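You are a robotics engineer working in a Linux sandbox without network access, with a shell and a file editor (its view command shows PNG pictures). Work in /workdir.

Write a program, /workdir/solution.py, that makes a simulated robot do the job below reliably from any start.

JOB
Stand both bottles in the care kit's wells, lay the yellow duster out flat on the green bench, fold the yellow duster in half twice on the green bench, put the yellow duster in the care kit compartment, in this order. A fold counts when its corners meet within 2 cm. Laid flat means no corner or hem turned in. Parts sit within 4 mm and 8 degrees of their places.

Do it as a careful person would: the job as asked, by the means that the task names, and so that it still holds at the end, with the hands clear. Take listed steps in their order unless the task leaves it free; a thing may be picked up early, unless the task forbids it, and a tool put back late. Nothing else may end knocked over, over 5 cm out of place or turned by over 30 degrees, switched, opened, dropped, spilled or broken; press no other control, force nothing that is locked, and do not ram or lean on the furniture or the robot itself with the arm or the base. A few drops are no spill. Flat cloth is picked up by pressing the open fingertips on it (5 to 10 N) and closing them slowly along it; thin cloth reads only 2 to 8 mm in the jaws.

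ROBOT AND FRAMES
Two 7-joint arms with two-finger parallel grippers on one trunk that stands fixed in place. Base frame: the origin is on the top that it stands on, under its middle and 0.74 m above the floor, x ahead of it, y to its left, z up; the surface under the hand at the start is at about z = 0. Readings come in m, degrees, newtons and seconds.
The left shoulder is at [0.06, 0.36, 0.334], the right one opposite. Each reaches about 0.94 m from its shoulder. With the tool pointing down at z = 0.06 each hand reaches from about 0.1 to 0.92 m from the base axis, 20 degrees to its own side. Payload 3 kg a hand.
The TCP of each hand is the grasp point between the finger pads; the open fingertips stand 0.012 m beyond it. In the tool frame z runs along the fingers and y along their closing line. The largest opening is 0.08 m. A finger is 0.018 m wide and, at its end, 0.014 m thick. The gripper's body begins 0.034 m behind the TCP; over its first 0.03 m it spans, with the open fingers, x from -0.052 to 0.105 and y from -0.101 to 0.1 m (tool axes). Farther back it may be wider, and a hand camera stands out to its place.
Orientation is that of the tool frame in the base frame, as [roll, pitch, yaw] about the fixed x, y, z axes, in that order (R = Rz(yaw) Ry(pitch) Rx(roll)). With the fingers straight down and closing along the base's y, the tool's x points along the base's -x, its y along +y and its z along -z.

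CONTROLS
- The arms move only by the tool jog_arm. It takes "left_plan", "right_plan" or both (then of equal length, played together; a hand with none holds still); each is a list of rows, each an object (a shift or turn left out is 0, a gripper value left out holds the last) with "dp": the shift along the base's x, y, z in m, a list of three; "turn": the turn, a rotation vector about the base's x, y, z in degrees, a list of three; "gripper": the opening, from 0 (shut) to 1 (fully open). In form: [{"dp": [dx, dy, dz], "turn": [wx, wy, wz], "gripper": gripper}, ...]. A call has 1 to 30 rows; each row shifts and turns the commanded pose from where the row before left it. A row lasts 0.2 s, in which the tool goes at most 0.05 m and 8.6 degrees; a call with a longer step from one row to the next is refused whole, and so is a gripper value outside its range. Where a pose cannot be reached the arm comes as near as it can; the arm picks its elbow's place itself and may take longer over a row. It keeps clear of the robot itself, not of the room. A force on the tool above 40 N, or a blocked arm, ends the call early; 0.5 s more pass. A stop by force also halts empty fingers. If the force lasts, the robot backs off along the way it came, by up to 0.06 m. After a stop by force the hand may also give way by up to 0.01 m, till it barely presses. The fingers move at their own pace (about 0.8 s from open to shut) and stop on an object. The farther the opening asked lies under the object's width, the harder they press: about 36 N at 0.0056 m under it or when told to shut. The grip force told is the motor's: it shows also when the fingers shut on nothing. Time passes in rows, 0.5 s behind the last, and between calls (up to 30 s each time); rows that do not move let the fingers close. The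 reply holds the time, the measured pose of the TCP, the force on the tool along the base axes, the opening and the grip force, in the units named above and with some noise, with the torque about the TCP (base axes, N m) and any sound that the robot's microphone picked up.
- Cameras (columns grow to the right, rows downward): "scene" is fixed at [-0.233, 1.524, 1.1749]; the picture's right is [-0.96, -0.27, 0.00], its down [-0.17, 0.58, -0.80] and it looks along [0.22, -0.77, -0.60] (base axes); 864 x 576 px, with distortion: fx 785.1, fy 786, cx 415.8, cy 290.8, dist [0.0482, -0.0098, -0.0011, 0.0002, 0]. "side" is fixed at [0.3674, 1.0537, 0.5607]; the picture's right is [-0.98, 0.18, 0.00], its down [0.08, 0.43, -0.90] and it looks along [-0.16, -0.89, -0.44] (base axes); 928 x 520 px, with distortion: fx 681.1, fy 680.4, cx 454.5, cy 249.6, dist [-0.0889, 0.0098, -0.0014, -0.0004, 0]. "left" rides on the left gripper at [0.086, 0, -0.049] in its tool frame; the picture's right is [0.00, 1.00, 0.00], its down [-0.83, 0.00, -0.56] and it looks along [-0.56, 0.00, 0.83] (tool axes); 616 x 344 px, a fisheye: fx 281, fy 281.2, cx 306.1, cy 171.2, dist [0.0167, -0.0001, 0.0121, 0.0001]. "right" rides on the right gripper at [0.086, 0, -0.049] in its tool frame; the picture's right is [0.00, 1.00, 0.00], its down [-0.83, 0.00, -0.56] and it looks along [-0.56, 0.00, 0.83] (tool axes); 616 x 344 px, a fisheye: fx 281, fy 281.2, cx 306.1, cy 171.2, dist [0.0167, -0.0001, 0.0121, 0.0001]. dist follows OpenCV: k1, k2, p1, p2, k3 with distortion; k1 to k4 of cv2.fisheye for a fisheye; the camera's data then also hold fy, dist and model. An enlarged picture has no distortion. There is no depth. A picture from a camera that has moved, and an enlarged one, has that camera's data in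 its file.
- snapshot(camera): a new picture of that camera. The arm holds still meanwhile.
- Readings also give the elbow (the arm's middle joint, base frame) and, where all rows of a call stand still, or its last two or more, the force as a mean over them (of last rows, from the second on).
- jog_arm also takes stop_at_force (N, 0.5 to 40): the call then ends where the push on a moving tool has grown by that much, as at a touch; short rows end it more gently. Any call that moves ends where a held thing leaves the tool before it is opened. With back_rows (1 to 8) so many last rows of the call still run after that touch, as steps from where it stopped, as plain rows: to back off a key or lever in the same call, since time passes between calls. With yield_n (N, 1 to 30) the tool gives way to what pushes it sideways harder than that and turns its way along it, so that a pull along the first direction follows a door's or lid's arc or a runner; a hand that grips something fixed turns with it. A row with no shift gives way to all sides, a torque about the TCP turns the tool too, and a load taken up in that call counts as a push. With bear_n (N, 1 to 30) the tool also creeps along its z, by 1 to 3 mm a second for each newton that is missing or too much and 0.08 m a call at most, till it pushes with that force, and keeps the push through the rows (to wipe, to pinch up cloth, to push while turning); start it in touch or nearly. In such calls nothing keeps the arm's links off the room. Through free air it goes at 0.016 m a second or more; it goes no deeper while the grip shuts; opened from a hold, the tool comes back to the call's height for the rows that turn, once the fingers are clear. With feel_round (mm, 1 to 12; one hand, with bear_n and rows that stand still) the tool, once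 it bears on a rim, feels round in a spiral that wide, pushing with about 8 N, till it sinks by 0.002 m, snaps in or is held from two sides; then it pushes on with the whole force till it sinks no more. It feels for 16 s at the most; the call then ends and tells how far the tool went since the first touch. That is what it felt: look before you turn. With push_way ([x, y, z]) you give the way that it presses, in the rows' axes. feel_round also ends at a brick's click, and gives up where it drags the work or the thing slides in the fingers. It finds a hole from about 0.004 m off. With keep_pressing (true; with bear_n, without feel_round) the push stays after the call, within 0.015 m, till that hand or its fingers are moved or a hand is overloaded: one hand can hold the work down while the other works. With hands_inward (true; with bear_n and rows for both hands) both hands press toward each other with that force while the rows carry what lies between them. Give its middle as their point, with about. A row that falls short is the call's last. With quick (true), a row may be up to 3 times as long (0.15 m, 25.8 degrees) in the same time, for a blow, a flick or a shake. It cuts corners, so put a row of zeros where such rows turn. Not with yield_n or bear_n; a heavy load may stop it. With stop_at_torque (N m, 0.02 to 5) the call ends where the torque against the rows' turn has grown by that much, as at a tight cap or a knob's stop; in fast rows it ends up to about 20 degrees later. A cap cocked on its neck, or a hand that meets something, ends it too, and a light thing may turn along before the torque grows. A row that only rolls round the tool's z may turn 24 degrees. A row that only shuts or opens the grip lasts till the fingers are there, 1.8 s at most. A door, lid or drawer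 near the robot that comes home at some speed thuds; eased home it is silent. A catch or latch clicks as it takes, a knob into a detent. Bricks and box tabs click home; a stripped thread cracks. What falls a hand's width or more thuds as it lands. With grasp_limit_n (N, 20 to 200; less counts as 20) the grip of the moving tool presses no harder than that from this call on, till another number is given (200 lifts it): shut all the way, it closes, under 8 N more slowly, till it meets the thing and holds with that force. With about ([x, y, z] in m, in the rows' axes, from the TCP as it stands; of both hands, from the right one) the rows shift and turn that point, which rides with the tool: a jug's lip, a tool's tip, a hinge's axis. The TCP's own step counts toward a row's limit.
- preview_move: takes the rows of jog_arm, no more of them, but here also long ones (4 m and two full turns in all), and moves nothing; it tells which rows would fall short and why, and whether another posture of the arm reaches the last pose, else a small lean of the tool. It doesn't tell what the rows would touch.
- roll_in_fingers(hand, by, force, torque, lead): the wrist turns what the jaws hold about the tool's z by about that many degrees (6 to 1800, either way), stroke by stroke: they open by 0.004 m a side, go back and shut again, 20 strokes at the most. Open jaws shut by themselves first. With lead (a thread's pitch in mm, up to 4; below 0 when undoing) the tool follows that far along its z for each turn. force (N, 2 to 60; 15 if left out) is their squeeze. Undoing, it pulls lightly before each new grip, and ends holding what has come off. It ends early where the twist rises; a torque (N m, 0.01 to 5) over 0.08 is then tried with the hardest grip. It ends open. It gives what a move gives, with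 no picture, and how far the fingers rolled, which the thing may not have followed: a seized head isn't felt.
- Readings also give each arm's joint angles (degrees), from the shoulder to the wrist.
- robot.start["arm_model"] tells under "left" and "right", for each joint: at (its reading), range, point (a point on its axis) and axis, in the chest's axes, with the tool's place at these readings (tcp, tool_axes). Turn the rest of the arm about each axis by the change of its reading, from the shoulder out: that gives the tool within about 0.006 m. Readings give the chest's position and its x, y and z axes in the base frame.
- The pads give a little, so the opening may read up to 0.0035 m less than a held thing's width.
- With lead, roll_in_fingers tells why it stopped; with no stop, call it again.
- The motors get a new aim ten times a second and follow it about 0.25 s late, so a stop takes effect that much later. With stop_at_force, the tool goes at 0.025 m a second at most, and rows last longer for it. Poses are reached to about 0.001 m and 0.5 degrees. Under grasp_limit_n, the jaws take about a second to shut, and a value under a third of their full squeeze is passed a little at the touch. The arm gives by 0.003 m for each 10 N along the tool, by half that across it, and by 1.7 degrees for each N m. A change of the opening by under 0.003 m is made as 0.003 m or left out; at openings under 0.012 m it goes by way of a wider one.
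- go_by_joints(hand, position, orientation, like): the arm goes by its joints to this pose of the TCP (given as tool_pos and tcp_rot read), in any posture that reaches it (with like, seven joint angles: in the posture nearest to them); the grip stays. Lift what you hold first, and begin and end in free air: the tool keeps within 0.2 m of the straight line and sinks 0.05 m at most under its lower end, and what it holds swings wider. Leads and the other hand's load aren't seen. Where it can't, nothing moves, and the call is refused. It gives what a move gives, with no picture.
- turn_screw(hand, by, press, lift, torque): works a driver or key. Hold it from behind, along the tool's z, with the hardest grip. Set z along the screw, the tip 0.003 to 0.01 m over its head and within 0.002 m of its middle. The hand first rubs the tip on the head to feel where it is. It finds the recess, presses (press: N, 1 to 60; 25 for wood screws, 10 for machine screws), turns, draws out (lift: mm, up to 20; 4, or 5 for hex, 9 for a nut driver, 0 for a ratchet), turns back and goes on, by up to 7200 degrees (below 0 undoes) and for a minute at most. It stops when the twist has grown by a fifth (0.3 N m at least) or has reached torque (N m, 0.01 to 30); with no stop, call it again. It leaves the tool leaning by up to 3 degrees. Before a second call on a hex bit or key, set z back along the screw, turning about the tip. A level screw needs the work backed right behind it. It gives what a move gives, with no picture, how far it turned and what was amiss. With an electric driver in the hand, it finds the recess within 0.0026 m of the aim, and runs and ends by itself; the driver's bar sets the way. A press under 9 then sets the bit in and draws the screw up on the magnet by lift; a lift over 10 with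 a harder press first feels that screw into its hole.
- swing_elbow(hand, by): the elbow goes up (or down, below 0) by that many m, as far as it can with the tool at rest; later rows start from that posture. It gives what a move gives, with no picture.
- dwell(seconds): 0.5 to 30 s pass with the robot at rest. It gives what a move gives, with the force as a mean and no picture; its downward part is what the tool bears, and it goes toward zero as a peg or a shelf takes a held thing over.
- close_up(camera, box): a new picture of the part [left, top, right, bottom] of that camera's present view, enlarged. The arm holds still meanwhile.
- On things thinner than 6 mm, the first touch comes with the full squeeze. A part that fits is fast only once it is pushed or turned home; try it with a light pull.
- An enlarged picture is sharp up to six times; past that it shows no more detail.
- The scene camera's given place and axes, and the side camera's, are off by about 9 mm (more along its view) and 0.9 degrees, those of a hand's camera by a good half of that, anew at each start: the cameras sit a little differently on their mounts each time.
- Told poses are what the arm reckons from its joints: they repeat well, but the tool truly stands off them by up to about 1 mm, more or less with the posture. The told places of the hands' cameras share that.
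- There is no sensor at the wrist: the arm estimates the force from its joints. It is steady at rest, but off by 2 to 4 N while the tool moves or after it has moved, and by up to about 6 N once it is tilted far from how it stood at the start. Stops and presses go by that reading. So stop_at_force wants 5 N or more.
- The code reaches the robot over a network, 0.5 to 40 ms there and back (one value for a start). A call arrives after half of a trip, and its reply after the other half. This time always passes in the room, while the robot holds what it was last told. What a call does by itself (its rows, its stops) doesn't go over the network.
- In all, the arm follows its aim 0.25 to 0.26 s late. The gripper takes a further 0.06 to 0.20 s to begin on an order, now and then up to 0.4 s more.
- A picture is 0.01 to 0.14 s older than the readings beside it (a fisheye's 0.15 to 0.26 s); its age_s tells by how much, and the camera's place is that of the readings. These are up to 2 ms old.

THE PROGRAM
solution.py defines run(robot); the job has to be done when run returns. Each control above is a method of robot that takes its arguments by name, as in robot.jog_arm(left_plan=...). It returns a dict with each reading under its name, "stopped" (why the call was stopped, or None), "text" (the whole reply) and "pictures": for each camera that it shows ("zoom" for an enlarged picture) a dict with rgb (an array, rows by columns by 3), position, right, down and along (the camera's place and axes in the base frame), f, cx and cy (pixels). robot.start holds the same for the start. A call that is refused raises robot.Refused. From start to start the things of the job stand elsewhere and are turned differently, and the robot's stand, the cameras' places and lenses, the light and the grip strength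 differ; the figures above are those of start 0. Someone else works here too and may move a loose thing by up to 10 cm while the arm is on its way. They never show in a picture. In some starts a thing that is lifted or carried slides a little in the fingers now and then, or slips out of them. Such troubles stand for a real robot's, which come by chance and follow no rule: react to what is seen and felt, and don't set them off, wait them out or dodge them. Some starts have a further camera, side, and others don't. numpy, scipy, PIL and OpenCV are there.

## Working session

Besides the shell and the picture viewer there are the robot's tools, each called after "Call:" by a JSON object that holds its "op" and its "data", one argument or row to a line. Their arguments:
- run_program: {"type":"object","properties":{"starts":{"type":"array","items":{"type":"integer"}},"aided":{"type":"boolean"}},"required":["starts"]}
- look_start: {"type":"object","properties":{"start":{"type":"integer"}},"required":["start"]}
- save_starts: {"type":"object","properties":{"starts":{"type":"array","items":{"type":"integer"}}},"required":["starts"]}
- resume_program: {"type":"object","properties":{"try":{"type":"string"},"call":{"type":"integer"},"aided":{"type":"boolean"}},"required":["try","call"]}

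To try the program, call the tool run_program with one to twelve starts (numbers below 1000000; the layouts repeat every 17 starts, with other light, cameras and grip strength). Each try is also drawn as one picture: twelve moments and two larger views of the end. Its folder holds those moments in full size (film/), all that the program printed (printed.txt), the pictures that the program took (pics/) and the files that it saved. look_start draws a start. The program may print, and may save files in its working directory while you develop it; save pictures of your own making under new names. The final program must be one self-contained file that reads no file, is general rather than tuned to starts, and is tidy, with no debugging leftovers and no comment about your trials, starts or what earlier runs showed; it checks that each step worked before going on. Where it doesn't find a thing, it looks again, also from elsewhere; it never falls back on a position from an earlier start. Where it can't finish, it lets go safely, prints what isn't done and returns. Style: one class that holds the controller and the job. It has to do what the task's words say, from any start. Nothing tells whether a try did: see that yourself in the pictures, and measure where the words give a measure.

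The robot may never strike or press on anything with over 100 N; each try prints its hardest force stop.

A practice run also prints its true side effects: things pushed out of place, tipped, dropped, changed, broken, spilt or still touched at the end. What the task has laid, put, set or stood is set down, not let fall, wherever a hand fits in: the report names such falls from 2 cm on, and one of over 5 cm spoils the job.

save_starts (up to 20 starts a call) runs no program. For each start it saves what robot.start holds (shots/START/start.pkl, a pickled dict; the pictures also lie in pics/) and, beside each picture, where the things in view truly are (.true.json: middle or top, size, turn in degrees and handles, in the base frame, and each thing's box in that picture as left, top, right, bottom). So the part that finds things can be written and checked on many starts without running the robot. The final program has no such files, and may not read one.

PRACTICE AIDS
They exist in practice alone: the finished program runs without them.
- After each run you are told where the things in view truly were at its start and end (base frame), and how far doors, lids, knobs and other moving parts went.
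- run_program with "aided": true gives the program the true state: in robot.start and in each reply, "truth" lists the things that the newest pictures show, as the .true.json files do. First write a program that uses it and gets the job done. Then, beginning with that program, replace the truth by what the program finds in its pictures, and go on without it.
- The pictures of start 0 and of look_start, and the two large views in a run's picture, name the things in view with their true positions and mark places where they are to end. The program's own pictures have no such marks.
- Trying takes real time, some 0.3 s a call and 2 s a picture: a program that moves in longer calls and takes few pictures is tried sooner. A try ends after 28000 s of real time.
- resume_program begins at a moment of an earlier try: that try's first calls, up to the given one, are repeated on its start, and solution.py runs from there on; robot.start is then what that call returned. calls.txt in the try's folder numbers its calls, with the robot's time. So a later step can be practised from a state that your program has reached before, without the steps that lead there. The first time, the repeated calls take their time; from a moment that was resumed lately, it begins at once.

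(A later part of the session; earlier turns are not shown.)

```bash
cd /workdir; cat src/30_seeing.py src/40_bottles.py
```

```text
    # ------------------------------------------------------------------ seeing

    def picture(self, hand, target=None, width=360):
        """An enlarged view, so many pixels of the hand's camera wide, around a point if one is given."""
        camera = self.robot.start['pictures'][hand]
        size = np.array(camera['rgb'].shape[1::-1])
        middle = size * [0.5, 0.39]
        if target is not None:
            pose = self.measured(hand)
            rotation = rotation_of(pose)
            middle = pixels_of(dict(camera, place=pose[:3] + rotation.apply(CAMERA_MOUNT),
                                    axes=rotation.apply(CAMERA_AXES).T), target)
        middle = np.clip(middle, [width / 2, 40], size - [width / 2, 40])
        half = np.minimum(width / 2, np.minimum(middle, size - middle))
        box = [int(value) for value in (*(middle - half), *(middle + half))]
        view = self.robot.close_up(camera=hand, box=box)['pictures']['zoom']
        view = self.placed(dict(view, hand=hand), self.camera_error[hand])
        self.add_colours(view)
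        self.hide_fingers(view)
        return view

    @staticmethod
    def placed(view, error):
        """The view with its camera's place and axes corrected by the mounting error."""
        axes = np.array([view['right'], view['down'], view['along']], float).T
        return dict(view, place=np.array(view['position']) + axes @ error[:3],
                    axes=axes @ Rotation.from_rotvec(error[3:]).as_matrix())

    def add_colours(self, view):
        """Adds log redness, blueness and brightness, each measured against the green bench."""
        red, green, blue = np.moveaxis(np.log(blurred(view['rgb'], 0.8) + 4), 2, 0)
        colours = np.dstack([red - green, blue - green, green])
        lit = colours[::3, ::3].reshape(-1, 3)
        lit = lit[(lit[:, 2] > np.log(35)) & (lit[:, 1] < 0.05)]
        known = self.bench_colour.get(view['hand'])
        limit = np.percentile(lit[:, 0], 5) + 0.12 if known is None else known[0] + 0.12
        bench = lit[lit[:, 0] < limit]
        if known is None or len(bench) > 3000:
            self.bench_colour[view['hand']] = np.median(bench, axis=0)
        view['red'], view['blue'], view['light'] = np.moveaxis(colours - self.bench_colour[view['hand']], 2, 0)
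        view['bench'] = (view['red'] < 0.14) & (np.abs(view['blue']) < 0.17) & (view['light'] > -1.2)
        view['yellow'] = (view['blue'] < -0.33) & (view['red'] > 0.15)
        smooth = blurred(view['rgb'], 0.8) / np.exp(self.bench_colour[view['hand']][2])
        view['smooth'] = np.dstack([smooth, np.ones(smooth.shape[:2])]).astype(np.float32)

    def hide_fingers(self, view):
        """Marks the part of a view that the hand's own fingers may cover."""
        pose = self.measured(view['hand'])
        half = self.state[view['hand'] + '_opening'] / 2
        hidden = np.zeros(view['bench'].shape, np.uint8)
        for side in (-1, 1):
            corners = grid([-0.012, 0.012], side * (half + np.array([-0.002, 0.018])), [-0.04, 0.014])
            corners[:, 1] += side * 0.012 * (corners[:, 2] < 0) * (np.abs(corners[:, 1]) > half + 0.01)
            pixels = pixels_of(view, pose[:3] + rotation_of(pose).apply(corners))
            cv2.fillConvexPoly(hidden, cv2.convexHull(np.clip(pixels, -5000, 5000).astype(np.int32)), 1)
        view['hidden'] = hidden > 0
        view['smooth'][view['hidden'], 3] = 0

    def calibrate(self, views):
        """Finds how the hand cameras truly sit, so that the bench's grain agrees between views."""
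        patch, search = 36, 12
        grains = []
        for view in views:
            grain = top_view(view, blurred(view['light'], 0.8), MAP_ORIGIN, MAP_SHAPE, MAP_CELL)
            bench = top_view(view, view['bench'], MAP_ORIGIN, MAP_SHAPE, MAP_CELL) > 0.99
            bench = cv2.erode(bench.astype(np.uint8), disc(4)).astype(np.float32)
            grain = (grain - blurred(grain * bench, 3.5) / np.maximum(blurred(bench, 3.5), 1e-3)) * bench
            grains.append((np.clip(grain, -0.04, 0.04), cv2.blur(bench, (patch, patch), anchor=(0, 0)) > 0.85))
        matches = []
        for a, b in itertools.combinations(range(len(views)), 2):
            pairs = []
            for row, column in np.argwhere((grains[a][1] & grains[b][1])[::14, ::14]) * 14:
                around = grains[b][0][max(row - search, 0):row + patch + search,
                                      max(column - search, 0):column + patch + search]
                if around.shape != (patch + 2 * search,) * 2:
                    continue
                scores = cv2.matchTemplate(around, grains[a][0][row:row + patch, column:column + patch],
                                           cv2.TM_CCOEFF_NORMED)
                peak = peak_of(scores)
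                if peak is not None and scores.max() > 0.33:
                    middle = np.array([row, column]) + (patch - 1) / 2
                    pairs.append([middle, middle + peak - search])
            if len(pairs) > 3:
                points = np.pad(MAP_ORIGIN + MAP_CELL * np.array(pairs), ((0, 0), (0, 0), (0, 1)))
                matches.append([(views[i], pixels_of(views[i], points[:, k])) for k, i in enumerate((a, b))])
        spread = np.tile([0.003] * 3 + [0.005] * 3, 2)

        def misfit(scaled):
            error = dict(zip(HANDS, (scaled * spread).reshape(2, 6)))
            gaps = [np.subtract(*(on_level(self.placed(view, error[view['hand']]), pixels, 0.0)
                                  for view, pixels in match)).ravel() for match in matches]
            return np.concatenate([*gaps, scaled * 0.001])

        scaled = np.zeros(12)
        for tolerance in (0.004, 0.001):
            scaled = least_squares(misfit, scaled, loss='cauchy', f_scale=tolerance, diff_step=1e-3).x
        self.camera_error = dict(zip(HANDS, (scaled * spread).reshape(2, 6)))
        return [self.placed(view, self.camera_error[view['hand']]) for view in views]

    def kit_outline(self, cell):
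        """The kit and a margin around it, as a polygon on the map in cells of this size."""
        outline = self.on_kit(SQUARE * (KIT_HALF + 0.02))
        return np.rint((outline - MAP_ORIGIN) / cell)[:, ::-1].astype(np.int32)

    def map_bench(self, views):
        """Adds the bench that these views show to the map of free room."""
        for view in views:
            seen = top_view(view, view['bench'], MAP_ORIGIN, MAP_SHAPE, MAP_CELL) > 0.5
            self.free |= cv2.morphologyEx(seen.astype(np.uint8), cv2.MORPH_OPEN, disc(3)) > 0
        _, parts, stats, _ = cv2.connectedComponentsWithStats(self.free.astype(np.uint8))
        bench = parts == 1 + np.argmax(stats[1:, cv2.CC_STAT_AREA])
        self.walls = (MAP_ORIGIN[0] + MAP_CELL * np.flatnonzero(bench.sum(axis=1) > 40)[-1] - 0.008,
                      MAP_ORIGIN[1] + MAP_CELL * np.flatnonzero(bench.sum(axis=0) > 40)[0] + 0.008)
        free = (bench & ~self.overhang).astype(np.uint8)
        if self.kit is not None:
            cv2.fillPoly(free, [self.kit_outline(MAP_CELL)], 1)
        for place, _ in self.bottles.values():
            cv2.circle(free, np.rint((place - MAP_ORIGIN) / MAP_CELL)[::-1].astype(int).tolist(), 25, 1, -1)
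        cloth = max((self.cloth_mask(view, MAP_CELL) for view in views), key=np.sum)
        self.free |= cv2.dilate(cloth, disc(3)) > 0
        free = cv2.morphologyEx(free | cv2.dilate(cloth, disc(3)), cv2.MORPH_CLOSE, disc(4))
        self.room = cv2.distanceTransform(free, cv2.DIST_L2, 5) * MAP_CELL

    def map_overhangs(self, views):
        """Marks the brush's red handle, which juts out over bench that is seen to be free."""
        votes = sum(top_view(view, view['red'] > 0.66, MAP_ORIGIN, MAP_SHAPE, MAP_CELL, HANDLE_HEIGHT) for view in views)
        votes[:round((self.walls[0] - 0.13 - MAP_ORIGIN[0]) / MAP_CELL)] = 0
        self.overhang = cv2.dilate((votes > 2.5).astype(np.uint8), disc(2)) > 0

    def cloth_mask(self, view, cell):
        """The duster's silhouette on the map, in cells of this size."""
        shape = np.rint(np.array(MAP_SHAPE) * MAP_CELL / cell).astype(int)
        yellow = top_view(view, view['yellow'], MAP_ORIGIN, shape, cell, 0.002) > 0.5
        bench = top_view(view, view['bench'], MAP_ORIGIN, shape, cell, 0.002) > 0.5
        if self.kit is not None:
            bench = cv2.fillPoly(bench.astype(np.uint8), [self.kit_outline(cell)], 1)
        count, parts, stats, _ = cv2.connectedComponentsWithStats(yellow.astype(np.uint8))
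        mask = np.zeros(shape, np.uint8)
        for part in 1 + np.argsort(-stats[1:, cv2.CC_STAT_AREA])[:min(count - 1, 4)]:
            piece = (parts == part).astype(np.uint8)
            rim = cv2.dilate(piece, disc(round(0.01 / cell))) > cv2.dilate(piece, disc(round(0.004 / cell)))
            if piece.sum() * cell ** 2 > 0.004 and bench[rim].mean() > 0.4:
                outlines, _ = cv2.findContours(piece, cv2.RETR_EXTERNAL, cv2.CHAIN_APPROX_NONE)
                return cv2.drawContours(mask, outlines, -1, 1, -1)
        return mask

    def find_kit(self, views):
        """The kit's (x, y, yaw) from its red floor and its outline, or None."""
        floor = np.max([top_view(view, (view['red'] > 0.66) & (view['blue'] > -0.02), MAP_ORIGIN, MAP_SHAPE,
                                 MAP_CELL, KIT_FLOOR) for view in views], axis=0) > 0.5
        floor = cv2.morphologyEx(floor.astype(np.uint8), cv2.MORPH_OPEN, disc(17))
        outlines, _ = cv2.findContours(floor, cv2.RETR_EXTERNAL, cv2.CHAIN_APPROX_NONE)
        if not outlines:
            return None
        middle, size, angle = cv2.minAreaRect(max(outlines, key=cv2.contourArea))
        if not all(0.16 < side * MAP_CELL < 0.23 for side in size):
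            return None
        middle = MAP_ORIGIN + MAP_CELL * np.array(middle[::-1])
        block = grid(np.linspace(0.115, 0.155, 4), np.linspace(-0.09, 0.09, 12))

        def wood(yaw):
            points = raised(middle + turned(block, yaw), KIT_TOP)
            return sum(sampled(view, ((view['red'] > 0.28) & (view['light'] < 0.3)).astype(np.float32), points).sum()
                       for view in views)

        yaw = max(-angle + np.arange(0, 360, 90), key=wood)
        views = sorted(views, key=lambda view: np.linalg.norm(view['place'][:2] - middle))[:4]
        return self.fit_kit(views, [*(middle - turned(COMPARTMENT_MIDDLE, yaw)), wrapped(yaw)], 0.003)[0]

    @staticmethod
    def fit_kit(views, start, step):
        """Moves the kit's model onto the edges in these views."""
        ring = np.array([heading(angle) for angle in range(0, 360, 15)])
        outlines = []
        for view in views:
            camera = turned(view['place'][:2] - start[:2], -start[2])
            points = [raised(bottle['well'] + ring * (bottle['radius'] + 0.001), KIT_TOP) for bottle in BOTTLES.values()]
            normals = [ring, ring]
            for normal in np.array([[1, 0], [0, 1], [-1, 0], [0, -1]]):
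                line = (normal + np.outer(np.linspace(-0.9, 0.9, 16), across(normal))) * KIT_HALF
                points.append(raised(line, KIT_TOP if camera @ normal < np.abs(normal) @ KIT_HALF else 0.0))
                normals.append(np.tile(normal, (16, 1)))
            outlines.append((np.concatenate(points), raised(turned(np.concatenate(normals), start[2]), 0.0)))

        def score(candidates, gap):
            total = 0
            for view, (points, normals) in zip(views, outlines):
                places = np.array([kit[:2] + turned(points[:, :2], kit[2]) for kit in candidates])
                total = total + edge_strength(view, raised(places, points[:, 2]), normals, gap)
            return total / len(views)

        return climbed(score, start, (step, step, step * 400))

    @staticmethod
    def bottle_likeness(view, bottle, places, floor):
        """How well (0 to 1) the colours in a view fit this bottle standing at each place."""
        neutral = (view['red'] > 0.05) & (view['red'] < 0.45) & (view['blue'] > -0.12) & ~view['hidden']
        toward = view['place'][:2] - places
        toward /= np.linalg.norm(toward, axis=1, keepdims=True) + 1e-9

        def mean_of(image, radius, z, angles):
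            points = np.stack([places + radius * turned(toward, angle) for angle in angles], axis=1)
            return sampled(view, image.astype(np.float32), raised(points, floor + z)).mean(axis=1)

        cap = (0.006, bottle['height'] - 0.002, range(0, 360, 60))
        shoulder = (0.7 * bottle['radius'] + 0.3 * CAP_RADIUS, bottle['height'] - CAP_HEIGHT - 0.7 * SHOULDER_HEIGHT,
                    range(-75, 76, 30))
        likeness = mean_of(neutral, *cap) * mean_of(neutral if bottle['white'] else view['yellow'], *shoulder)
        cap_light = mean_of(view['light'], *cap)
        if not bottle['white']:
            return likeness * (cap_light < 0.4)
        return (likeness * mean_of(view['light'] > 0.15, *shoulder)
                * np.clip((mean_of(view['light'], *shoulder) - cap_light) / 0.4, 0, 1))

    def find_bottle(self, views, name, near=None, floor=0.0):
        """Where this bottle stands, or None; near limits the search to the reach of a nudge."""
        bottle = BOTTLES[name]
        if near is None:
            places = grid(np.arange(0.1, self.walls[0], 0.003), np.arange(self.walls[1], 0.15, 0.003))
        else:
            places = near + grid(*[np.arange(-0.13, 0.13, 0.002)] * 2)
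        likeness = np.array([self.bottle_likeness(view, bottle, places, floor) for view in views])
        best = np.argmax(likeness.sum(axis=0))
        witnesses = [view for view, like in zip(views, likeness[:, best]) if like > 0.5]
        if len(witnesses) < min(2, len(views)):
            return None
        return self.fit_bottle(witnesses, bottle, places[best], floor)[0]

    @staticmethod
    def fit_bottle(views, bottle, start, floor):
        """Moves a standing bottle's model onto the edges in these views."""
        outlines = []
        top, radius = bottle['height'], bottle['radius']
        for view in views:
            toward = view['place'][:2] - start
            points, normals = [], []
            for size, low, high in ((radius, 0.03, top - CAP_HEIGHT - SHOULDER_HEIGHT), (CAP_RADIUS, top - CAP_HEIGHT, top)):
                tangent = np.degrees(np.arccos(min(size / np.linalg.norm(toward), 1)))
                for side, z in itertools.product((-1, 1), np.linspace(low, high, 10)):
                    normals.append(heading(bearing(toward) + side * tangent))
                    points.append([*(size * normals[-1]), floor + z])
            for size, z, facing in ((CAP_RADIUS, top - 0.0005, 180), (CAP_RADIUS, top - CAP_HEIGHT, 0),
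                                    (radius, bottle['label'][1], 0)):
                for angle in np.linspace(-70, 70, 14):
                    normals.append(heading(bearing(toward) + facing + angle))
                    points.append([*(size * normals[-1]), floor + z])
            outlines.append((np.array(points), raised(normals, 0.0)))

        def score(candidates, gap):
            return np.mean([edge_strength(view, raised(candidates, 0.0)[:, None] + points, normals, gap)
                            for view, (points, normals) in zip(views, outlines)], axis=0)

        return climbed(score, start, (0.0015, 0.0015))

    def survey(self):
        """Looks over the bench from several poses with both hands, calibrates, and finds the things."""
        views = []
        for x, y, z, yaw, pitch, roll in ((0.42, 0.33, 0.4, 0, 15, 0), (0.45, 0.22, 0.33, -65, 25, 0),
                                          (0.4, 0.36, 0.3, 35, 5, 0), (0.44, 0.2, 0.36, 0, 18, 12)):
            self.move({hand: pose_of((x, side * y), z, side * yaw, pitch, side * roll) for hand, side in SIDE.items()},
                      {'rows': 1})
            views += [self.picture(hand) for hand in HANDS]
        views = self.calibrate(views)
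        self.map_bench(views)
        self.map_overhangs(views)
        self.kit = self.find_kit(views)
        for name in BOTTLES:
            place = self.find_bottle(views, name)
            if place is not None:
                self.bottles[name] = (place, 0.0)
        self.map_bench(views)

    def look_at(self, hand, target, distance=0.3, yaw=None, width=300, clear=True):
        """Takes a picture of a point from about that far, from a pose that is free and close by."""
        options = grid(np.arange(-180, 181, 15), [5, 15, 26, 36, 46], [-20, 0, 20], [distance, distance * 1.12])
        poses = np.column_stack([np.zeros((len(options), 3)), options[:, :3], np.full(len(options), FULL_OPENING)])
        sight = np.array([-np.sin(np.radians(28)), 0, np.cos(np.radians(28))])
        poses[:, :3] = target - rotation_of(poses).apply(CAMERA_MOUNT + options[:, 3:] * sight)
        aside = {OTHER[hand]: self.resting(OTHER[hand])} if clear else {}
        cost = (np.abs(poses[:, 3] - (self.aim[hand][3] if yaw is None else yaw)) / (90 if yaw is None else 30)
                + np.hypot(poses[:, 4] - 26, poses[:, 5]) / 20 + options[:, 3] / distance
                + 300 * np.maximum(0.012 - self.pair_margins({hand: poses, **aside}), 0))
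        self.travel({hand: poses[np.argmin(cost)], **aside})
        return self.picture(hand, target, width)

    # ------------------------------------------------------------------ bottles

    def plan_bottle(self, name):
        """The hand, and its poses at the bottle's cap and in the well, for carrying it upright."""
        bottle, (place, floor) = BOTTLES[name], self.bottles[name]
        well, grip = self.on_kit(bottle['well']), bottle['height'] - 0.004
        others, self.bottles = self.bottles, {key: spot for key, spot in self.bottles.items() if key != name}
        yaws, plans = np.arange(-180.0, 181.0, 10.0), []
        for hand, pitch in itertools.product(HANDS, range(-40, 65, 10)):
            picks = np.array([pose_of(place, floor + grip, yaw, pitch, opening=0.06) for yaw in yaws])
            drops = np.array([pose_of(well, KIT_FLOOR + grip, yaw, pitch, opening=0.04) for yaw in yaws])
            lacks = [np.maximum(0.011 - np.min([self.margins(hand, stage) for stage in (
                poses, changed(poses, z=poses[0, 2] + 0.04), drawn_back(poses, 0.05))], axis=0), 0)
                for poses in (picks, drops)]
            cost = (300 * np.add.outer(*lacks) + np.abs(np.subtract.outer(yaws, yaws)) / 150
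                    + np.abs(yaws - self.aim[hand][3])[:, None] / 200 + abs(pitch) / (40 if pitch > 0 else 25)
                    + (1.5 if hand == LEFT else 0))
            pick, drop = np.unravel_index(np.argmin(cost), cost.shape)
            plans.append((cost.min(), hand, picks[pick], drops[drop]))
        self.bottles = others
        return min(plans, key=lambda plan: plan[0])[1:]

    def take_bottle(self, name):
        """Grips the bottle by its cap. Returns the hand and its pose in the well, or None."""
        hand, pick, drop = self.plan_bottle(name)
        self.travel({hand: changed(drawn_back(pick, 0.05), opening=FULL_OPENING), OTHER[hand]: self.resting(OTHER[hand])})
        place, floor = self.bottles.pop(name)
        seen = self.find_bottle([self.picture(hand, pick[:3] - [0, 0, 0.03], 260)], name, place, floor)
        if seen is None:
            return None
        if np.linalg.norm(seen - place) > 0.015:
            self.bottles[name] = (seen, floor)
            return None
        pick = changed(pick, xy=seen)
        if self.move({hand: drawn_back(pick, 0.035)}, {hand: pick, 'step': 0.02}, {'rows': 1}):
            self.move({hand: changed(pick, opening=0.03)}, {hand: changed(pick, opening=0.0)}, {'rows': 1})
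        if self.holds_cap(hand):
            return hand, drop
        self.let_go(hand, 0.06)
        return None

    def holds_cap(self, hand):
        return abs(self.state[hand + '_opening'] - 2 * CAP_RADIUS) < 0.005 and self.aim[hand][6] == 0

    def let_go(self, hand, opening):
        """Opens the jaws where they are and draws the hand back."""
        self.load.pop(hand, None)
        pose = changed(self.aim[hand], opening=opening)
        self.move({hand: pose}, {hand: drawn_back(pose, 0.05), 'step': 0.025}, {'rows': 1})

    def set_in_well(self, hand, name, drop):
        """Carries the held bottle low to its well and eases it in."""
        bottle, seated = BOTTLES[name], drop[2]
        self.load[hand] = np.array([[0, 0, -depth, bottle['radius']]
                                    for depth in (0.03, 0.055, bottle['height'] - bottle['radius'] - 0.006)])
        over = changed(drop, z=seated + KIT_TOP - KIT_FLOOR + 0.008, opening=0.0)
        aside = changed(over, xy=over[:2] + (0.035 + 0.0004 * max(over[4], 0)) * heading(over[3]))
        if self.margins(hand, aside)[0] < 0:
            aside = over
        self.travel({hand: aside}, over[2], step=0.03)
        view = self.picture(hand, raised(over[:2], KIT_TOP), 320)
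        self.kit, score = self.fit_kit([view], self.kit, 0.001)
        log('kit', self.kit, score, 'aside', aside[:2] - over[:2])
        over = changed(over, xy=self.on_kit(bottle['well']))
        self.move({hand: over}, {'rows': 1})
        self.move({hand: changed(over, z=seated - 0.002)}, step=0.005, stop_at_force=6)
        log('RES first', name, self.aim[hand][2] - seated, over)
        if self.aim[hand][2] > seated + 0.012:
            self.move({hand: self.aim[hand], 'rows': 2}, bear_n=10, feel_round=4, push_way=[0, 0, -1])
            log('RES felt', name, self.aim[hand][2] - seated, self.aim[hand][:2] - over[:2])

    def look_for_bottle(self, name, near):
        """Looks for a bottle from above where it last was, then from elsewhere."""
        views = []
        for target, yaw in ((near, None), (near, 60), (self.kit[:2], 0), ((0.42, -0.15), 0)):
            views.append(self.look_at(RIGHT, raised(target, 0.05), 0.33, yaw, 360))
            place = self.find_bottle(views[-2:], name, near if len(views) < 3 else None)
            if place is not None:
                self.bottles[name] = (place, 0.0)
                return
        raise Trouble('the ' + name + ' is not to be seen standing')

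    def stow_bottle(self, name):
        """Stands a bottle in its well, and sees that it stands there."""
        bottle, last = BOTTLES[name], np.array([0.45, -0.3])
        for _ in range(6):
            if name not in self.bottles:
                self.look_for_bottle(name, last)
            last = self.bottles[name][0]
            held = self.take_bottle(name)
            if not held:
                continue
            hand, drop = held
            try:
                self.set_in_well(hand, name, drop)
            except Trouble:
                if self.holds_cap(hand):
                    raise
            last = self.aim[hand][:2]
            self.let_go(hand, 0.04)
            well = self.on_kit(bottle['well'])
            if np.linalg.norm(last - well) < 0.02:
                view = self.picture(hand, raised(well, 0.07), 260)
                place = self.find_bottle([view], name, well, KIT_FLOOR)
                log('RES check', name, None if place is None else place - well)
                if place is not None and np.linalg.norm(place - well) < 0.007:
                    self.bottles[name] = (well, KIT_FLOOR)
                    return
        raise Trouble('the ' + name + ' is not in its well')
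```

```bash
cd /workdir; cat src/50_duster.py src/60_cloth.py src/70_fold.py
```

```text
    # ------------------------------------------------------------------ seeing the duster

    def see_duster(self):
        """The duster's outline as seen from above; looks again, also from elsewhere, if it isn't seen whole."""
        targets = [self.duster_place, self.duster_place, (0.38, 0.3), (0.38, -0.1), self.kit[:2], (0.3, 0.1)]
        for attempt in range(8):
            target = np.array(targets[attempt % len(targets)])
            hand = LEFT if target[1] > -0.08 else RIGHT
            view = self.look_at(hand, raised(target, 0.0), 0.46 + 0.03 * min(attempt, 2), 0, 310 + 16 * min(attempt, 2))
            mask = self.cloth_mask(view, 0.001)
            if not mask.any():
                continue
            outline = max(cv2.findContours(mask, cv2.RETR_EXTERNAL, cv2.CHAIN_APPROX_NONE)[0], key=len)
            outline = MAP_ORIGIN + 0.001 * outline[:, 0, ::-1]
            self.duster_place = middle = (outline.min(axis=0) + outline.max(axis=0)) / 2
            beyond = outline + 0.006 * (outline - middle) / np.linalg.norm(outline - middle, axis=1, keepdims=True)
            if sampled(view, view['smooth'], raised(beyond, 0.0))[:, 3].min() > 0.5:
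                self.map_bench([view])
                self.duster = self.described(view, outline)
                return self.duster
            targets.insert(attempt + 1, middle)
        raise Trouble('the duster is not to be seen')

    @staticmethod
    def described(view, outline):
        """Area, middle and convex corners of an outline, which runs anticlockwise with points 2 mm apart."""
        area = cv2.contourArea(outline.astype(np.float32), True)
        outline = outline if area > 0 else outline[::-1]
        outline = np.mean([np.roll(outline, shift, axis=0) for shift in (-1, 0, 1)], axis=0)
        length = np.cumsum(np.linalg.norm(outline - np.roll(outline, 1, axis=0), axis=1))
        steps = np.arange(0, length[-1], 0.002)
        outline = np.column_stack([np.interp(steps, length, column, period=length[-1]) for column in outline.T])
        count = len(outline)
        before, after = (np.roll(outline, shift, axis=0) - outline for shift in (8, -8))
        angles = (np.degrees(np.arctan2(*before.T[::-1]) - np.arctan2(*after.T[::-1]))) % 360
        corners = []
        for index in np.flatnonzero((angles < 135) & (angles <= np.min(
                [np.roll(angles, shift) for shift in range(-7, 8)], axis=0))):
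            lines, runs = [], []
            for way in (1, -1):
                points = outline[(index + way * np.arange(3, count // 2)) % count]
                run = 8
                while run < min(len(points), 160):
                    off = (points[:run] - points[0]) @ across(unit(points[run] - points[0]))
                    bend = unit(points[run] - points[run - 5]) @ unit(points[run - 5] - points[max(run - 25, 0)])
                    if np.abs(off).max() > 0.002 + 0.00008 * run or bend < 0.8:
                        break
                    run += 1
                near = points[:int(np.clip(run - 3, 6, 25))]
                direction = np.linalg.svd(near - near.mean(axis=0))[2][0]
                lines.append((near.mean(axis=0), direction * np.sign(direction @ (near[-1] - near[0]))))
                runs.append(points[max(run - 3, 0)])
            (first, along), (second, back) = lines
            angle = (bearing(back) - bearing(along)) % 360
            point = outline[index]
            if 30 < angle < 150:
                point = first + along * ((second - first) @ across(back)) / (along @ across(back))
            blunt = np.linalg.norm(outline - point, axis=1).min()
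            corners.append(dict(tip=outline[index], point=point if blunt < 0.012 else outline[index], blunt=blunt,
                                angle=angle, sides=(along, back), ends=runs,
                                inward=unit(unit(before[index]) + unit(after[index]))))
        shading = np.linalg.norm(blurred(view['smooth'][..., :3], 0.5) - blurred(view['smooth'][..., :3], 2.5), axis=2)
        shading = (shading / np.linalg.norm(view['smooth'][..., :3], axis=2).clip(0.05)).astype(np.float32)
        for corner in corners:
            patch = corner['point'] + grid(*[np.arange(0.007, 0.045, 0.001)] * 2) @ np.array(corner['sides'])
            corner['rough'] = np.percentile(sampled(view, shading, raised(patch, 0.002)), 97)
            corner['runs'] = [np.linalg.norm(end - corner['point']) for end in corner['ends']]
        frame = cv2.boxPoints(cv2.minAreaRect(outline.astype(np.float32))).astype(float)
        frame = frame if cv2.contourArea(frame.astype(np.float32), True) > 0 else frame[::-1]
        size = np.sort(np.linalg.norm(frame[:2] - frame[1:3], axis=1))
        return dict(outline=outline, area=abs(area) / DUSTER ** 2, corners=corners, view=view, frame=frame, size=size,
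                    fill=abs(area) / size.prod(), middle=frame.mean(axis=0))

    @staticmethod
    def corner_in(view, point, outward):
        """Where the corner that is expected at a point lies; its two edges face these outward directions."""
        steps = np.arange(-0.055, 0.04, 0.001) + 0.0005
        places = raised(point + grid(steps, steps) @ outward, 0.002)
        cloth = sampled(view, view['yellow'].astype(np.float32), places).reshape(len(steps), -1)
        seen = sampled(view, view['smooth'], places)[:, 3].reshape(cloth.shape) > 0.5
        edges = np.zeros(2)
        for axis in (0, 1, 0, 1):
            band = (steps > edges[1 - axis] - 0.04) & (steps < edges[1 - axis] - 0.008)
            lines, known = (np.moveaxis(image, axis, 1)[band] for image in (cloth, seen))
            if not band.any():
                return None
            edges[axis] = np.median(steps[-1] - 0.001 * ((lines < 0.5) & known).sum(axis=1))
        return point + edges @ outward if np.abs(edges).max() < 0.03 else None

    def corners_seen(self, expected, forward):
        """{hand: corner} of the hem that faces forward, each seen by its hand; None if one isn't there."""
        middle, corners = np.mean(list(expected.values()), axis=0), {}
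        for hand, point in expected.items():
            aside = across(forward) * np.sign(across(forward) @ (point - middle))
            corners[hand] = self.corner_in(self.picture(hand, raised(point, 0.0), 240), point, np.array([forward, aside]))
        log('RES seen', {h: None if c is None else c - expected[h] for h, c in corners.items()})
        return None if any(corner is None for corner in corners.values()) else corners

    # ------------------------------------------------------------------ handling the duster

    def ground_room(self, points):
        """How far points on the bench are from anything that stands on it."""
        cells = np.clip(np.rint((points - MAP_ORIGIN) / MAP_CELL).astype(int), 0, np.array(MAP_SHAPE) - 1)
        off_kit = np.maximum(np.abs(turned(points - self.kit[:2], -self.kit[2])) - KIT_HALF, 0)
        return np.minimum(self.room[cells[..., 0], cells[..., 1]], np.linalg.norm(off_kit, axis=-1))

    def place_for(self, size, wish):
        """The middle of a free patch of bench of this size (along x and y), close to the wished one."""
        middles = grid(np.arange(0.3, 0.5, 0.01), np.arange(-0.1, 0.3, 0.01))
        patch = grid(*(np.linspace(-length / 2, length / 2, 12) for length in size))
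        room = self.ground_room(middles[:, None] + patch).min(axis=1)
        return middles[np.argmin(np.linalg.norm(middles - wish, axis=1) + 5 * np.maximum(0.085 - room, 0))]

    def touch_height(self, pose):
        """The TCP's height when the fingertips touch the bare bench, or the kit's floor."""
        inside = np.all(np.abs(turned(pose[:2] - self.kit[:2], -self.kit[2])) < KIT_HALF)
        return 0.012 * np.cos(np.radians(pose[4])) + 0.007 * abs(np.sin(np.radians(pose[4]))) + KIT_FLOOR * inside

    def above(self, poses, height):
        """These poses with the fingertips at a height over the ground."""
        return {hand: changed(pose, z=self.touch_height(pose) + height) for hand, pose in poses.items()}

    def holds_cloth(self, hand):
        return self.aim[hand][6] == 0 and self.state[hand + '_opening'] > 0.0008

    def hover(self, poses):
        """Brings hands to these poses; a hand without one goes to rest."""
        self.travel({hand: poses.get(hand, self.resting(hand)) for hand in HANDS}, 0.13)

    def press(self, poses, clear, depth):
        """Lowers each hand from a clear height till it meets the cloth, and presses it in by depth."""
        self.move(self.above(poses, clear))
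        near, floor = self.above(poses, min(clear, 0.008)), self.above(poses, 0.0003)
        for hand in poses:
            self.move({hand: near[hand], 'step': 0.005}, {hand: floor[hand], 'step': 0.002}, stop_at_force=7)
        log('touch', {h: round(self.measured(h)[2] - self.touch_height(poses[h]), 4) for h in poses})
        pressed = {hand: changed(pose, z=max(self.measured(hand)[2] - depth, pose[2])) for hand, pose in floor.items()}
        self.move(pressed)
        return pressed

    def pinch(self, poses, clear):
        """Presses the open fingertips on the cloth and closes them. Returns whether all hands hold it."""
        empty = dict(poses)
        for attempt in range(3):
            pressed = self.press(empty, clear, 0.003)
            self.pinch_width.update({hand: pose[6] for hand, pose in empty.items()})
            for _ in range(3):
                if self.move(*shut([pressed]), {'rows': 1}):
                    break
                pressed = {hand: changed(pose, z=pose[2] + 0.001) for hand, pose in pressed.items()}
            log('RES pinch', attempt, {h: (self.state[h + '_opening'], self.state[h + '_finger_force'], empty[h][[0, 1, 3, 4, 6]]) for h in empty})
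            empty = {hand: pose for hand, pose in empty.items() if not self.holds_cloth(hand)}
            if not empty:
                return True
            self.move(*shut([self.above(empty, clear)]))
            for hand, pose in empty.items():
                inward = heading(pose[3] + 90)
                empty[hand] = changed(pose, xy=pose[:2] + 0.006 * inward * np.sign(inward @ (self.duster_place - pose[:2])),
                                      opening=pose[6] + 0.012)
            self.move(self.above(empty, clear), {'rows': 2})
        return False

    @staticmethod
    def landing(end, forward, below, held, drag):
        """The last three points of a path that lays a pinched hem of so many layers on so many others.

        A flap hangs under the jaws. A step back on the way down lays it forward, and a low drag takes up the slack.
        """
        low = 0.0148 + LAYER * (below + held)
        return [raised(end - forward * back, z) for back, z in ((drag - 0.009, low + 0.015), (drag, low), (0, low))]

    def set_down(self, legs, forward):
        """Goes through the legs of a landing; the leading fingers then wipe the pinched pleat out forward."""
        legs = [{hand: changed(pose, z=pose[2] + self.touch_height(pose) - 0.012) for hand, pose in leg.items()}
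                for leg in shut(legs)]
        if not self.move({**legs[0], 'step': 0.02}, {'rows': 1}, *legs[1:], step=0.008):
            return
        self.peek('dragged', forward)
        pressed = self.press(legs[-1], min(pose[2] - self.touch_height(pose) for pose in legs[-1].values()), 0.002)
        widths = {hand: self.pinch_width[hand] + 0.002 for hand in pressed}
        self.move(*({hand: changed(pose, xy=pose[:2] + forward * widths[hand] * share / 2, opening=widths[hand] * share)
                     for hand, pose in pressed.items()} for share in (1 / 3, 2 / 3, 1)), {'rows': 2})
        self.peek('opened', forward)
        self.move({hand: changed(self.aim[hand], z=0.08) for hand in pressed})

    def drop_cloth(self):
        """Lowers whatever cloth is held to the bench, opens the jaws and lifts the hands."""
        hands = [hand for hand in HANDS if self.aim[hand][6] == 0 or self.aim[hand][2] < 0.08]
        if hands:
            low, high = self.leaned({hand: [changed(self.aim[hand], z=z) for z in (0.024, 0.1)] for hand in hands})
            self.move(low)
            self.move(*({hand: changed(pose, opening=0.04) for hand, pose in leg.items()} for leg in (low, high)))

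    @staticmethod
    def carry_tracks(poses, turn, path, apart):
        """Tracks that lift the cloth at these poses, turn it, and take the middle of the hands along a path."""
        centre = np.mean([pose[:2] for pose in poses], axis=0)
        top = path[0][2]
        stops = [(centre + (path[0][:2] - centre) * share, z, share, None)
                 for share, z in ((0, 0.014), (0, 0.1), (0.33, 0.7 * top), (0.66, top), (1, top))]
        stops += [(point[:2], point[2], 1, apart) for point in path[1:]]
        return [np.array([changed(pose, z=z, yaw=pose[3] + turn * share, xy=xy + turned(
            pose[:2] - centre if width is None else unit(pose[:2] - centre) * width / 2, turn * share))
            for xy, z, share, width in stops]) for pose in poses]

    @staticmethod
    def trailing_path(end, forward, length):
        """The path on which cloth of this hanging length is trailed out behind the hands."""
        return [raised(end - forward * (length + 0.06) * back, z) for back, z in (
            (1, length + 0.07), (0.9, length + 0.02), (0.52, length / 2 + 0.02), (0.21, 0.065))]

    # ------------------------------------------------------------------ laying the duster flat

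    def tip_spot(self, duster, tip):
        """A pinch across a tip of the outline: its pose, and by how much its yaw may differ."""
        outline = duster['outline']
        inward = unit(outline[np.linalg.norm(outline - tip, axis=1) < 0.05].mean(axis=0) - tip)
        return pose_of(tip + 0.018 * inward, 0.014, bearing(inward), opening=0.05), 35

    @staticmethod
    def corner_spot(point, along, inward, aside=FINGER_HALF + 0.001, width=PINCH):
        """A pinch in a corner, for carrying the hem that runs along from it."""
        return pose_of(point + (PINCH_INSET + width / 2) * inward + aside * along, 0.014,
                       bearing(inward) - 90, opening=width), 0

    def hang_out(self, spot):
        """Lifts the duster by one spot and trails it out along y, which brings a corner to its far end."""
        pose, play = spot
        middle = self.place_for((0.16, 0.46), (0.4, 0.16))
        paths = [self.trailing_path(middle + 0.23 * forward, forward, 0.38) + [raised(middle + 0.23 * forward, 0.024)]
                 for forward in np.array([[0, 1], [0, -1]])]
        ways = [(0, self.carry_tracks([pose], 0, path, None), [play]) for path in paths]
        cost, _, legs = self.plan_tracks(ways)
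        if cost > 14:
            return False
        self.note('hang', legs[0], cost)
        self.hover(legs[1])
        if self.pinch(legs[0], 0.03):
            self.move(*shut(legs[1:]))
            self.duster_place = middle
        self.drop_cloth()
        return True

    def spread(self, spots, inward, what):
        """Lifts the duster by two spots, stretches it between the hands and trails it out on the bench."""
        poses, plays = zip(*spots)
        line = poses[0][:2] - poses[1][:2]
        widest, length = (0.39, 0.21) if inward is None else (0.285, 0.26)
        apart = max(min(np.linalg.norm(line) + 0.05, widest), np.linalg.norm(line))
        ways, courses = [], []
        for angle, side in itertools.product(range(0, 360, 180 if inward is None else 90), (1, -1)):
            turn, forward = wrapped(angle + 90 * side - bearing(line)), heading(angle)
            if abs(turn) < 120 and (inward is None or turned(inward, turn) @ forward < 0):
                middle = self.place_for(np.abs(forward) * (length + 0.05) + np.abs(across(forward)) * (apart + 0.02), (0.39, 0.06))
                end = middle + forward * (length / 2 - 0.02)
                path = self.trailing_path(end, forward, length) + self.landing(end, forward, 0, 1, 0.03)
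                ways.append((abs(turn) / 90, self.carry_tracks(poses, turn, path, apart), plays))
                courses.append((middle, forward))
        cost, index, legs = self.plan_tracks(ways)
        log('  option', what, round(cost, 2))
        if cost > 14:
            return False
        self.note(what, legs[0], cost)
        self.hover(legs[1])
        if self.pinch(legs[0], 0.012) and self.move(*shut(legs[1:5])):
            self.duster_place, forward = courses[index]
            self.raise_elbows()
            legs = self.stretched(shut(legs[5:]), widest + 0.03)
            if self.move(*legs[:-2], step=0.035) and inward is not None:
                self.set_down(legs[-3:], forward)
        self.drop_cloth()
        return True

    def stretched(self, legs, widest):
        """Draws the hands apart till the cloth is taut. Returns the legs with the hands that far apart."""
        line = self.aim[LEFT][:2] - self.aim[RIGHT][:2]
        wider = unit(line) * np.clip((widest - np.linalg.norm(line)) / 2, 0.003, 0.05)
        self.move({hand: changed(self.aim[hand], xy=self.aim[hand][:2] + SIDE[hand] * wider) for hand in HANDS},
                  step=0.003, stop_at_force=6)
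        apart = np.linalg.norm(self.aim[LEFT][:2] - self.aim[RIGHT][:2]) - 0.004
        log('RES stretch', round(np.linalg.norm(line), 3), round(apart, 3), self.state['left_wrist_force'], self.state['right_wrist_force'])
        return self.leaned({hand: [changed(leg[hand], xy=(leg[LEFT][:2] + leg[RIGHT][:2] + SIDE[hand] * apart * unit(line)) / 2)
                                   for leg in legs] for hand in HANDS})

    @staticmethod
    def merit(corner):
        """How much (up to 1) a corner of the outline looks like one of the duster's own, lying smooth."""
        return (1 - abs(corner['angle'] - 90) / 40 - corner['blunt'] / 0.012 - corner['rough'] / 0.08
                - max(0, 0.05 - min(corner['runs'])) / 0.05)

    def hem_options(self, duster):
        """(merit, two spots, direction into the cloth) of the hems by which the duster can be lifted."""
        options, outline = [], duster['outline']
        for corner, side in itertools.product(duster['corners'], (0, 1)):
            if self.merit(corner) < 0 or corner['runs'][side] < 0.1:
                continue
            along = unit(corner['ends'][side] - corner['point'])
            inward = across(along) * (1, -1)[side]
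            offsets = outline - corner['point']
            reach = np.where(np.abs(offsets @ inward) < 0.025 + 0.12 * offsets @ along, offsets @ along, 0)
            end, length = outline[np.argmax(reach)], reach.max()
            if not 0.2 < length < 0.335:
                continue
            spot = self.corner_spot(corner['point'], along, corner['sides'][1 - side])
            mate = min(duster['corners'], key=lambda other: np.linalg.norm(other['point'] - end))
            if np.linalg.norm(mate['point'] - end) < 0.03 and self.merit(mate) > 0 and length > 0.27:
                options.append((1 + self.merit(corner) + self.merit(mate),
                                [spot, self.corner_spot(mate['point'], -along, mate['sides'][side])], inward, 'corners'))
            else:
                options.append((self.merit(corner) - abs(length - 0.29) / 0.1, [spot, self.tip_spot(duster, end)], inward, 'hem'))
        if duster['area'] > 0.72:
            nearest = [outline[np.argmin(np.linalg.norm(outline - point, axis=1))] for point in duster['frame']]
            missing = np.linalg.norm(nearest - duster['frame'], axis=1)
            for one, other in ((0, 1), (1, 2), (2, 3), (3, 0)):
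                along = unit(duster['frame'][other] - duster['frame'][one])
                spots = [self.corner_spot(nearest[index], way * along, across(along)) for index, way in ((one, 1), (other, -1))]
                options.append((1.1 - (missing[one] + missing[other]) / 0.05, spots, across(along), 'frame'))
        return options

    def is_flat(self, duster):
        """Whether the outline is a full square with four sharp corners."""
        missing = [np.linalg.norm(duster['outline'] - point, axis=1).min() for point in duster['frame']]
        log('flat?', duster['size'], round(duster['fill'], 3), np.array(missing))
        return duster['size'][0] > 0.275 and np.ptp(duster['size']) < 0.014 and duster['fill'] > 0.94 and max(missing) < 0.014

    def lay_flat(self):
        """Lifts the duster and trails it out, by ever better spots, till it lies flat."""
        best, stalled, hung = 0.0, 0, False
        for _ in range(30):
            duster = self.see_duster()
            if self.is_flat(duster):
                return duster
            best, stalled = (duster['area'], 0) if duster['area'] > min(best + 0.04, 0.75) else (best, stalled + 1)
            outline = duster['outline'][::2]
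            apart = np.linalg.norm(outline[:, None] - outline, axis=2)
            tips = [self.tip_spot(duster, outline[index]) for index in np.unravel_index(np.argmax(apart), apart.shape)]
            options = sorted(self.hem_options(duster), key=lambda option: self.chance.normal(-option[0], 0.1))[:4]
            if hung and apart.max() > 0.25:
                options.append((0, tips, None, 'tips'))
            hung = stalled > 2 or not any(self.spread(*option[1:]) for option in options)
            if hung:
                spots = [self.tip_spot(duster, point) for point in self.chance.choice(outline, 6)]
                spots = spots if stalled > 1 else sorted(tips, key=lambda spot: -spot[0][1]) + spots
                any(self.hang_out(spot) for spot in spots)
                best = 0.0
        raise Trouble('the duster does not lie flat')

    # ------------------------------------------------------------------ folding the duster

    def plan_fold(self, duster, angles, layers, asides):
        """Legs that lift a hem, lay half the cloth down and bring the hem over it; and where corners are expected."""
        frame, ways, plans = duster['frame'], [], []
        for one, other in ((0, 1), (1, 2), (2, 3), (3, 0)):
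            along, width = unit(frame[other] - frame[one]), np.linalg.norm(frame[other] - frame[one])
            inward, length = across(along), np.linalg.norm(frame[one] - frame[one - 1]) - 0.004
            if length < width - 0.05:
                continue
            poses = [self.corner_spot(frame[index], way * along, inward, asides[index], self.V['w'][layers - 1])[0] for index, way in ((one, 1), (other, -1))]
            for angle in angles:
                forward, turn = heading(angle), wrapped(angle - bearing(-inward))
                if abs(turn) > 120:
                    continue
                size = np.abs(forward) * (length / 2 + 0.05) + np.abs(across(forward)) * width
                hem = self.place_for(size, (0.39, 0.04)) + forward * length / 4
                crease = hem - forward * length / 2 + turned(along, turn) * (asides[one] - asides[other]) / 2
                hang, upper = length - PINCH + 0.012, length / 2 - PINCH - PINCH_INSET
                radius, ground = upper + self.V['delta'][layers - 1], 0.012 + LAYER * layers
                arc = [(radius * np.cos(slope), ground + radius * np.sin(slope)) for slope in np.radians([70, 50, 30])]
                path = [raised(crease + forward * ahead, z) for ahead, z in (
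                    (length / 2 + 0.015, hang + 0.035), (length / 2 - 0.02, hang - 0.005), (-0.03, upper + 0.005), *arc)]
                path += self.landing(crease + forward * (upper + self.V['pull'] + 0.006), forward, layers, layers, 0.015)
                apart = np.linalg.norm(poses[0][:2] - poses[1][:2])
                ways.append((abs(turn) / 60, self.carry_tracks(poses, turn, path, apart), (0, 0)))
                aside = turned(along, turn) * width / 2
                plans.append((frame[[one, other]], inward, [hem - aside, hem + aside], forward))
        cost, index, legs = self.plan_tracks(ways)
        self.note('fold', legs[0], cost)
        corners, inward, targets, forward = plans[index]
        return legs, dict(zip(legs[0], corners)), inward, dict(zip(legs[0], targets)), forward

    def fold(self, duster, angles, layers, asides):
        """Folds the duster, of so many layers, in half toward one of these bearings."""
        legs, corners, inward, targets, forward = self.plan_fold(duster, angles, layers, asides)
        self.hover(legs[1])
        seen = self.corners_seen(corners, -inward)
        if seen is None:
            return False
        if not self.pinch({hand: changed(pose, xy=pose[:2] + seen[hand] - corners[hand]) for hand, pose in legs[0].items()}, 0.016):
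            return self.drop_cloth()
        self.peek('pinched', -inward)
        line = np.subtract(*(self.aim[hand][:2] for hand in legs[0]))
        wider = (np.linalg.norm(line) - np.linalg.norm(np.subtract(*(pose[:2] for pose in legs[0].values())))) / 2
        for leg in legs:
            first, second = leg.values()
            shift = wider * unit(first[:2] - second[:2])
            first[:2], second[:2] = first[:2] + shift, second[:2] - shift
        if not self.move(*shut(legs[1:5]), step=0.03):
            return self.drop_cloth()
        legs = self.stretched(shut(legs[5:]), np.linalg.norm(line) + 0.02) if layers == 1 else shut(legs[5:])
        if not self.move(*legs[:2], {'rows': 1}, step=0.025):
            return self.drop_cloth()
        self.duster_place = np.mean(list(targets.values()), axis=0) - 0.075 * forward
        seen = self.corners_seen(targets, forward) or targets
        drift = np.mean([seen[hand] - targets[hand] for hand in seen], axis=0)
        shift = {hand: forward * (forward @ (seen[hand] - targets[hand])) + drift - forward * (forward @ drift) for hand in seen}
        legs = [{hand: changed(pose, xy=pose[:2] + shift[hand]) for hand, pose in leg.items()} for leg in legs[2:]]
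        log('RES lower', seen)
        if self.move(*legs[:-2], step=0.02):
            self.peek('trailed', forward)
            self.set_down(legs[-3:], forward)
        self.drop_cloth()
        return True

    # ------------------------------------------------------------------ putting the duster away

    def put_away(self, duster, index, mode):
        """Lifts the folded duster by the corner in which its own four meet and trails it into the compartment."""
        frame, middle, ways, courses = duster['frame'], self.on_kit(COMPARTMENT_MIDDLE), [], []
        width = self.V['w'][2]
        if mode == 'corner':
            grips = [(frame[index], 0.016, range(45, 360, 90))]
        else:
            grips = [((frame[index] + frame[(index + way) % 4]) / 2, PINCH_INSET + 0.002, range(0, 360, 90)) for way in (1, -1)]
        for edge, inset, angles in grips:
            inward, half = unit(duster['middle'] - edge), np.linalg.norm(duster['middle'] - edge)
            pose = pose_of(edge + (inset + width / 2) * inward, 0.014, bearing(inward) - 90, opening=width)
            for angle in self.kit[2] + np.array(angles):
                forward, turn = heading(angle), wrapped(angle - bearing(-inward))
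                end, hang = middle + forward * (half - inset - width + 0.005), 2 * half - inset - width + 0.008
                path = [raised(end - forward * back, z) for back, z in (
                    (hang, hang + 0.17), (hang + 0.005, hang + 0.025), (hang / 2, hang / 2 + 0.03))]
                path += self.landing(end, forward, 0, 4, 0.015)
                ways.append((abs(turn) / 200, self.carry_tracks([pose], turn, path, None), [0]))
                courses.append((forward, inward))
        cost, index, legs = self.plan_tracks(ways)
        forward, inward = courses[index]
        self.note('away', legs[0], cost)
        self.hover(legs[1])
        if self.pinch(legs[0], 0.025) and self.move(*shut(legs[1:5]), step=0.03):
            self.duster_place = middle
            self.peek('hang', forward)
            if self.move(*shut(legs[5:-3]), step=0.025):
                self.set_down(legs[-3:], forward)
        self.drop_cloth()
```

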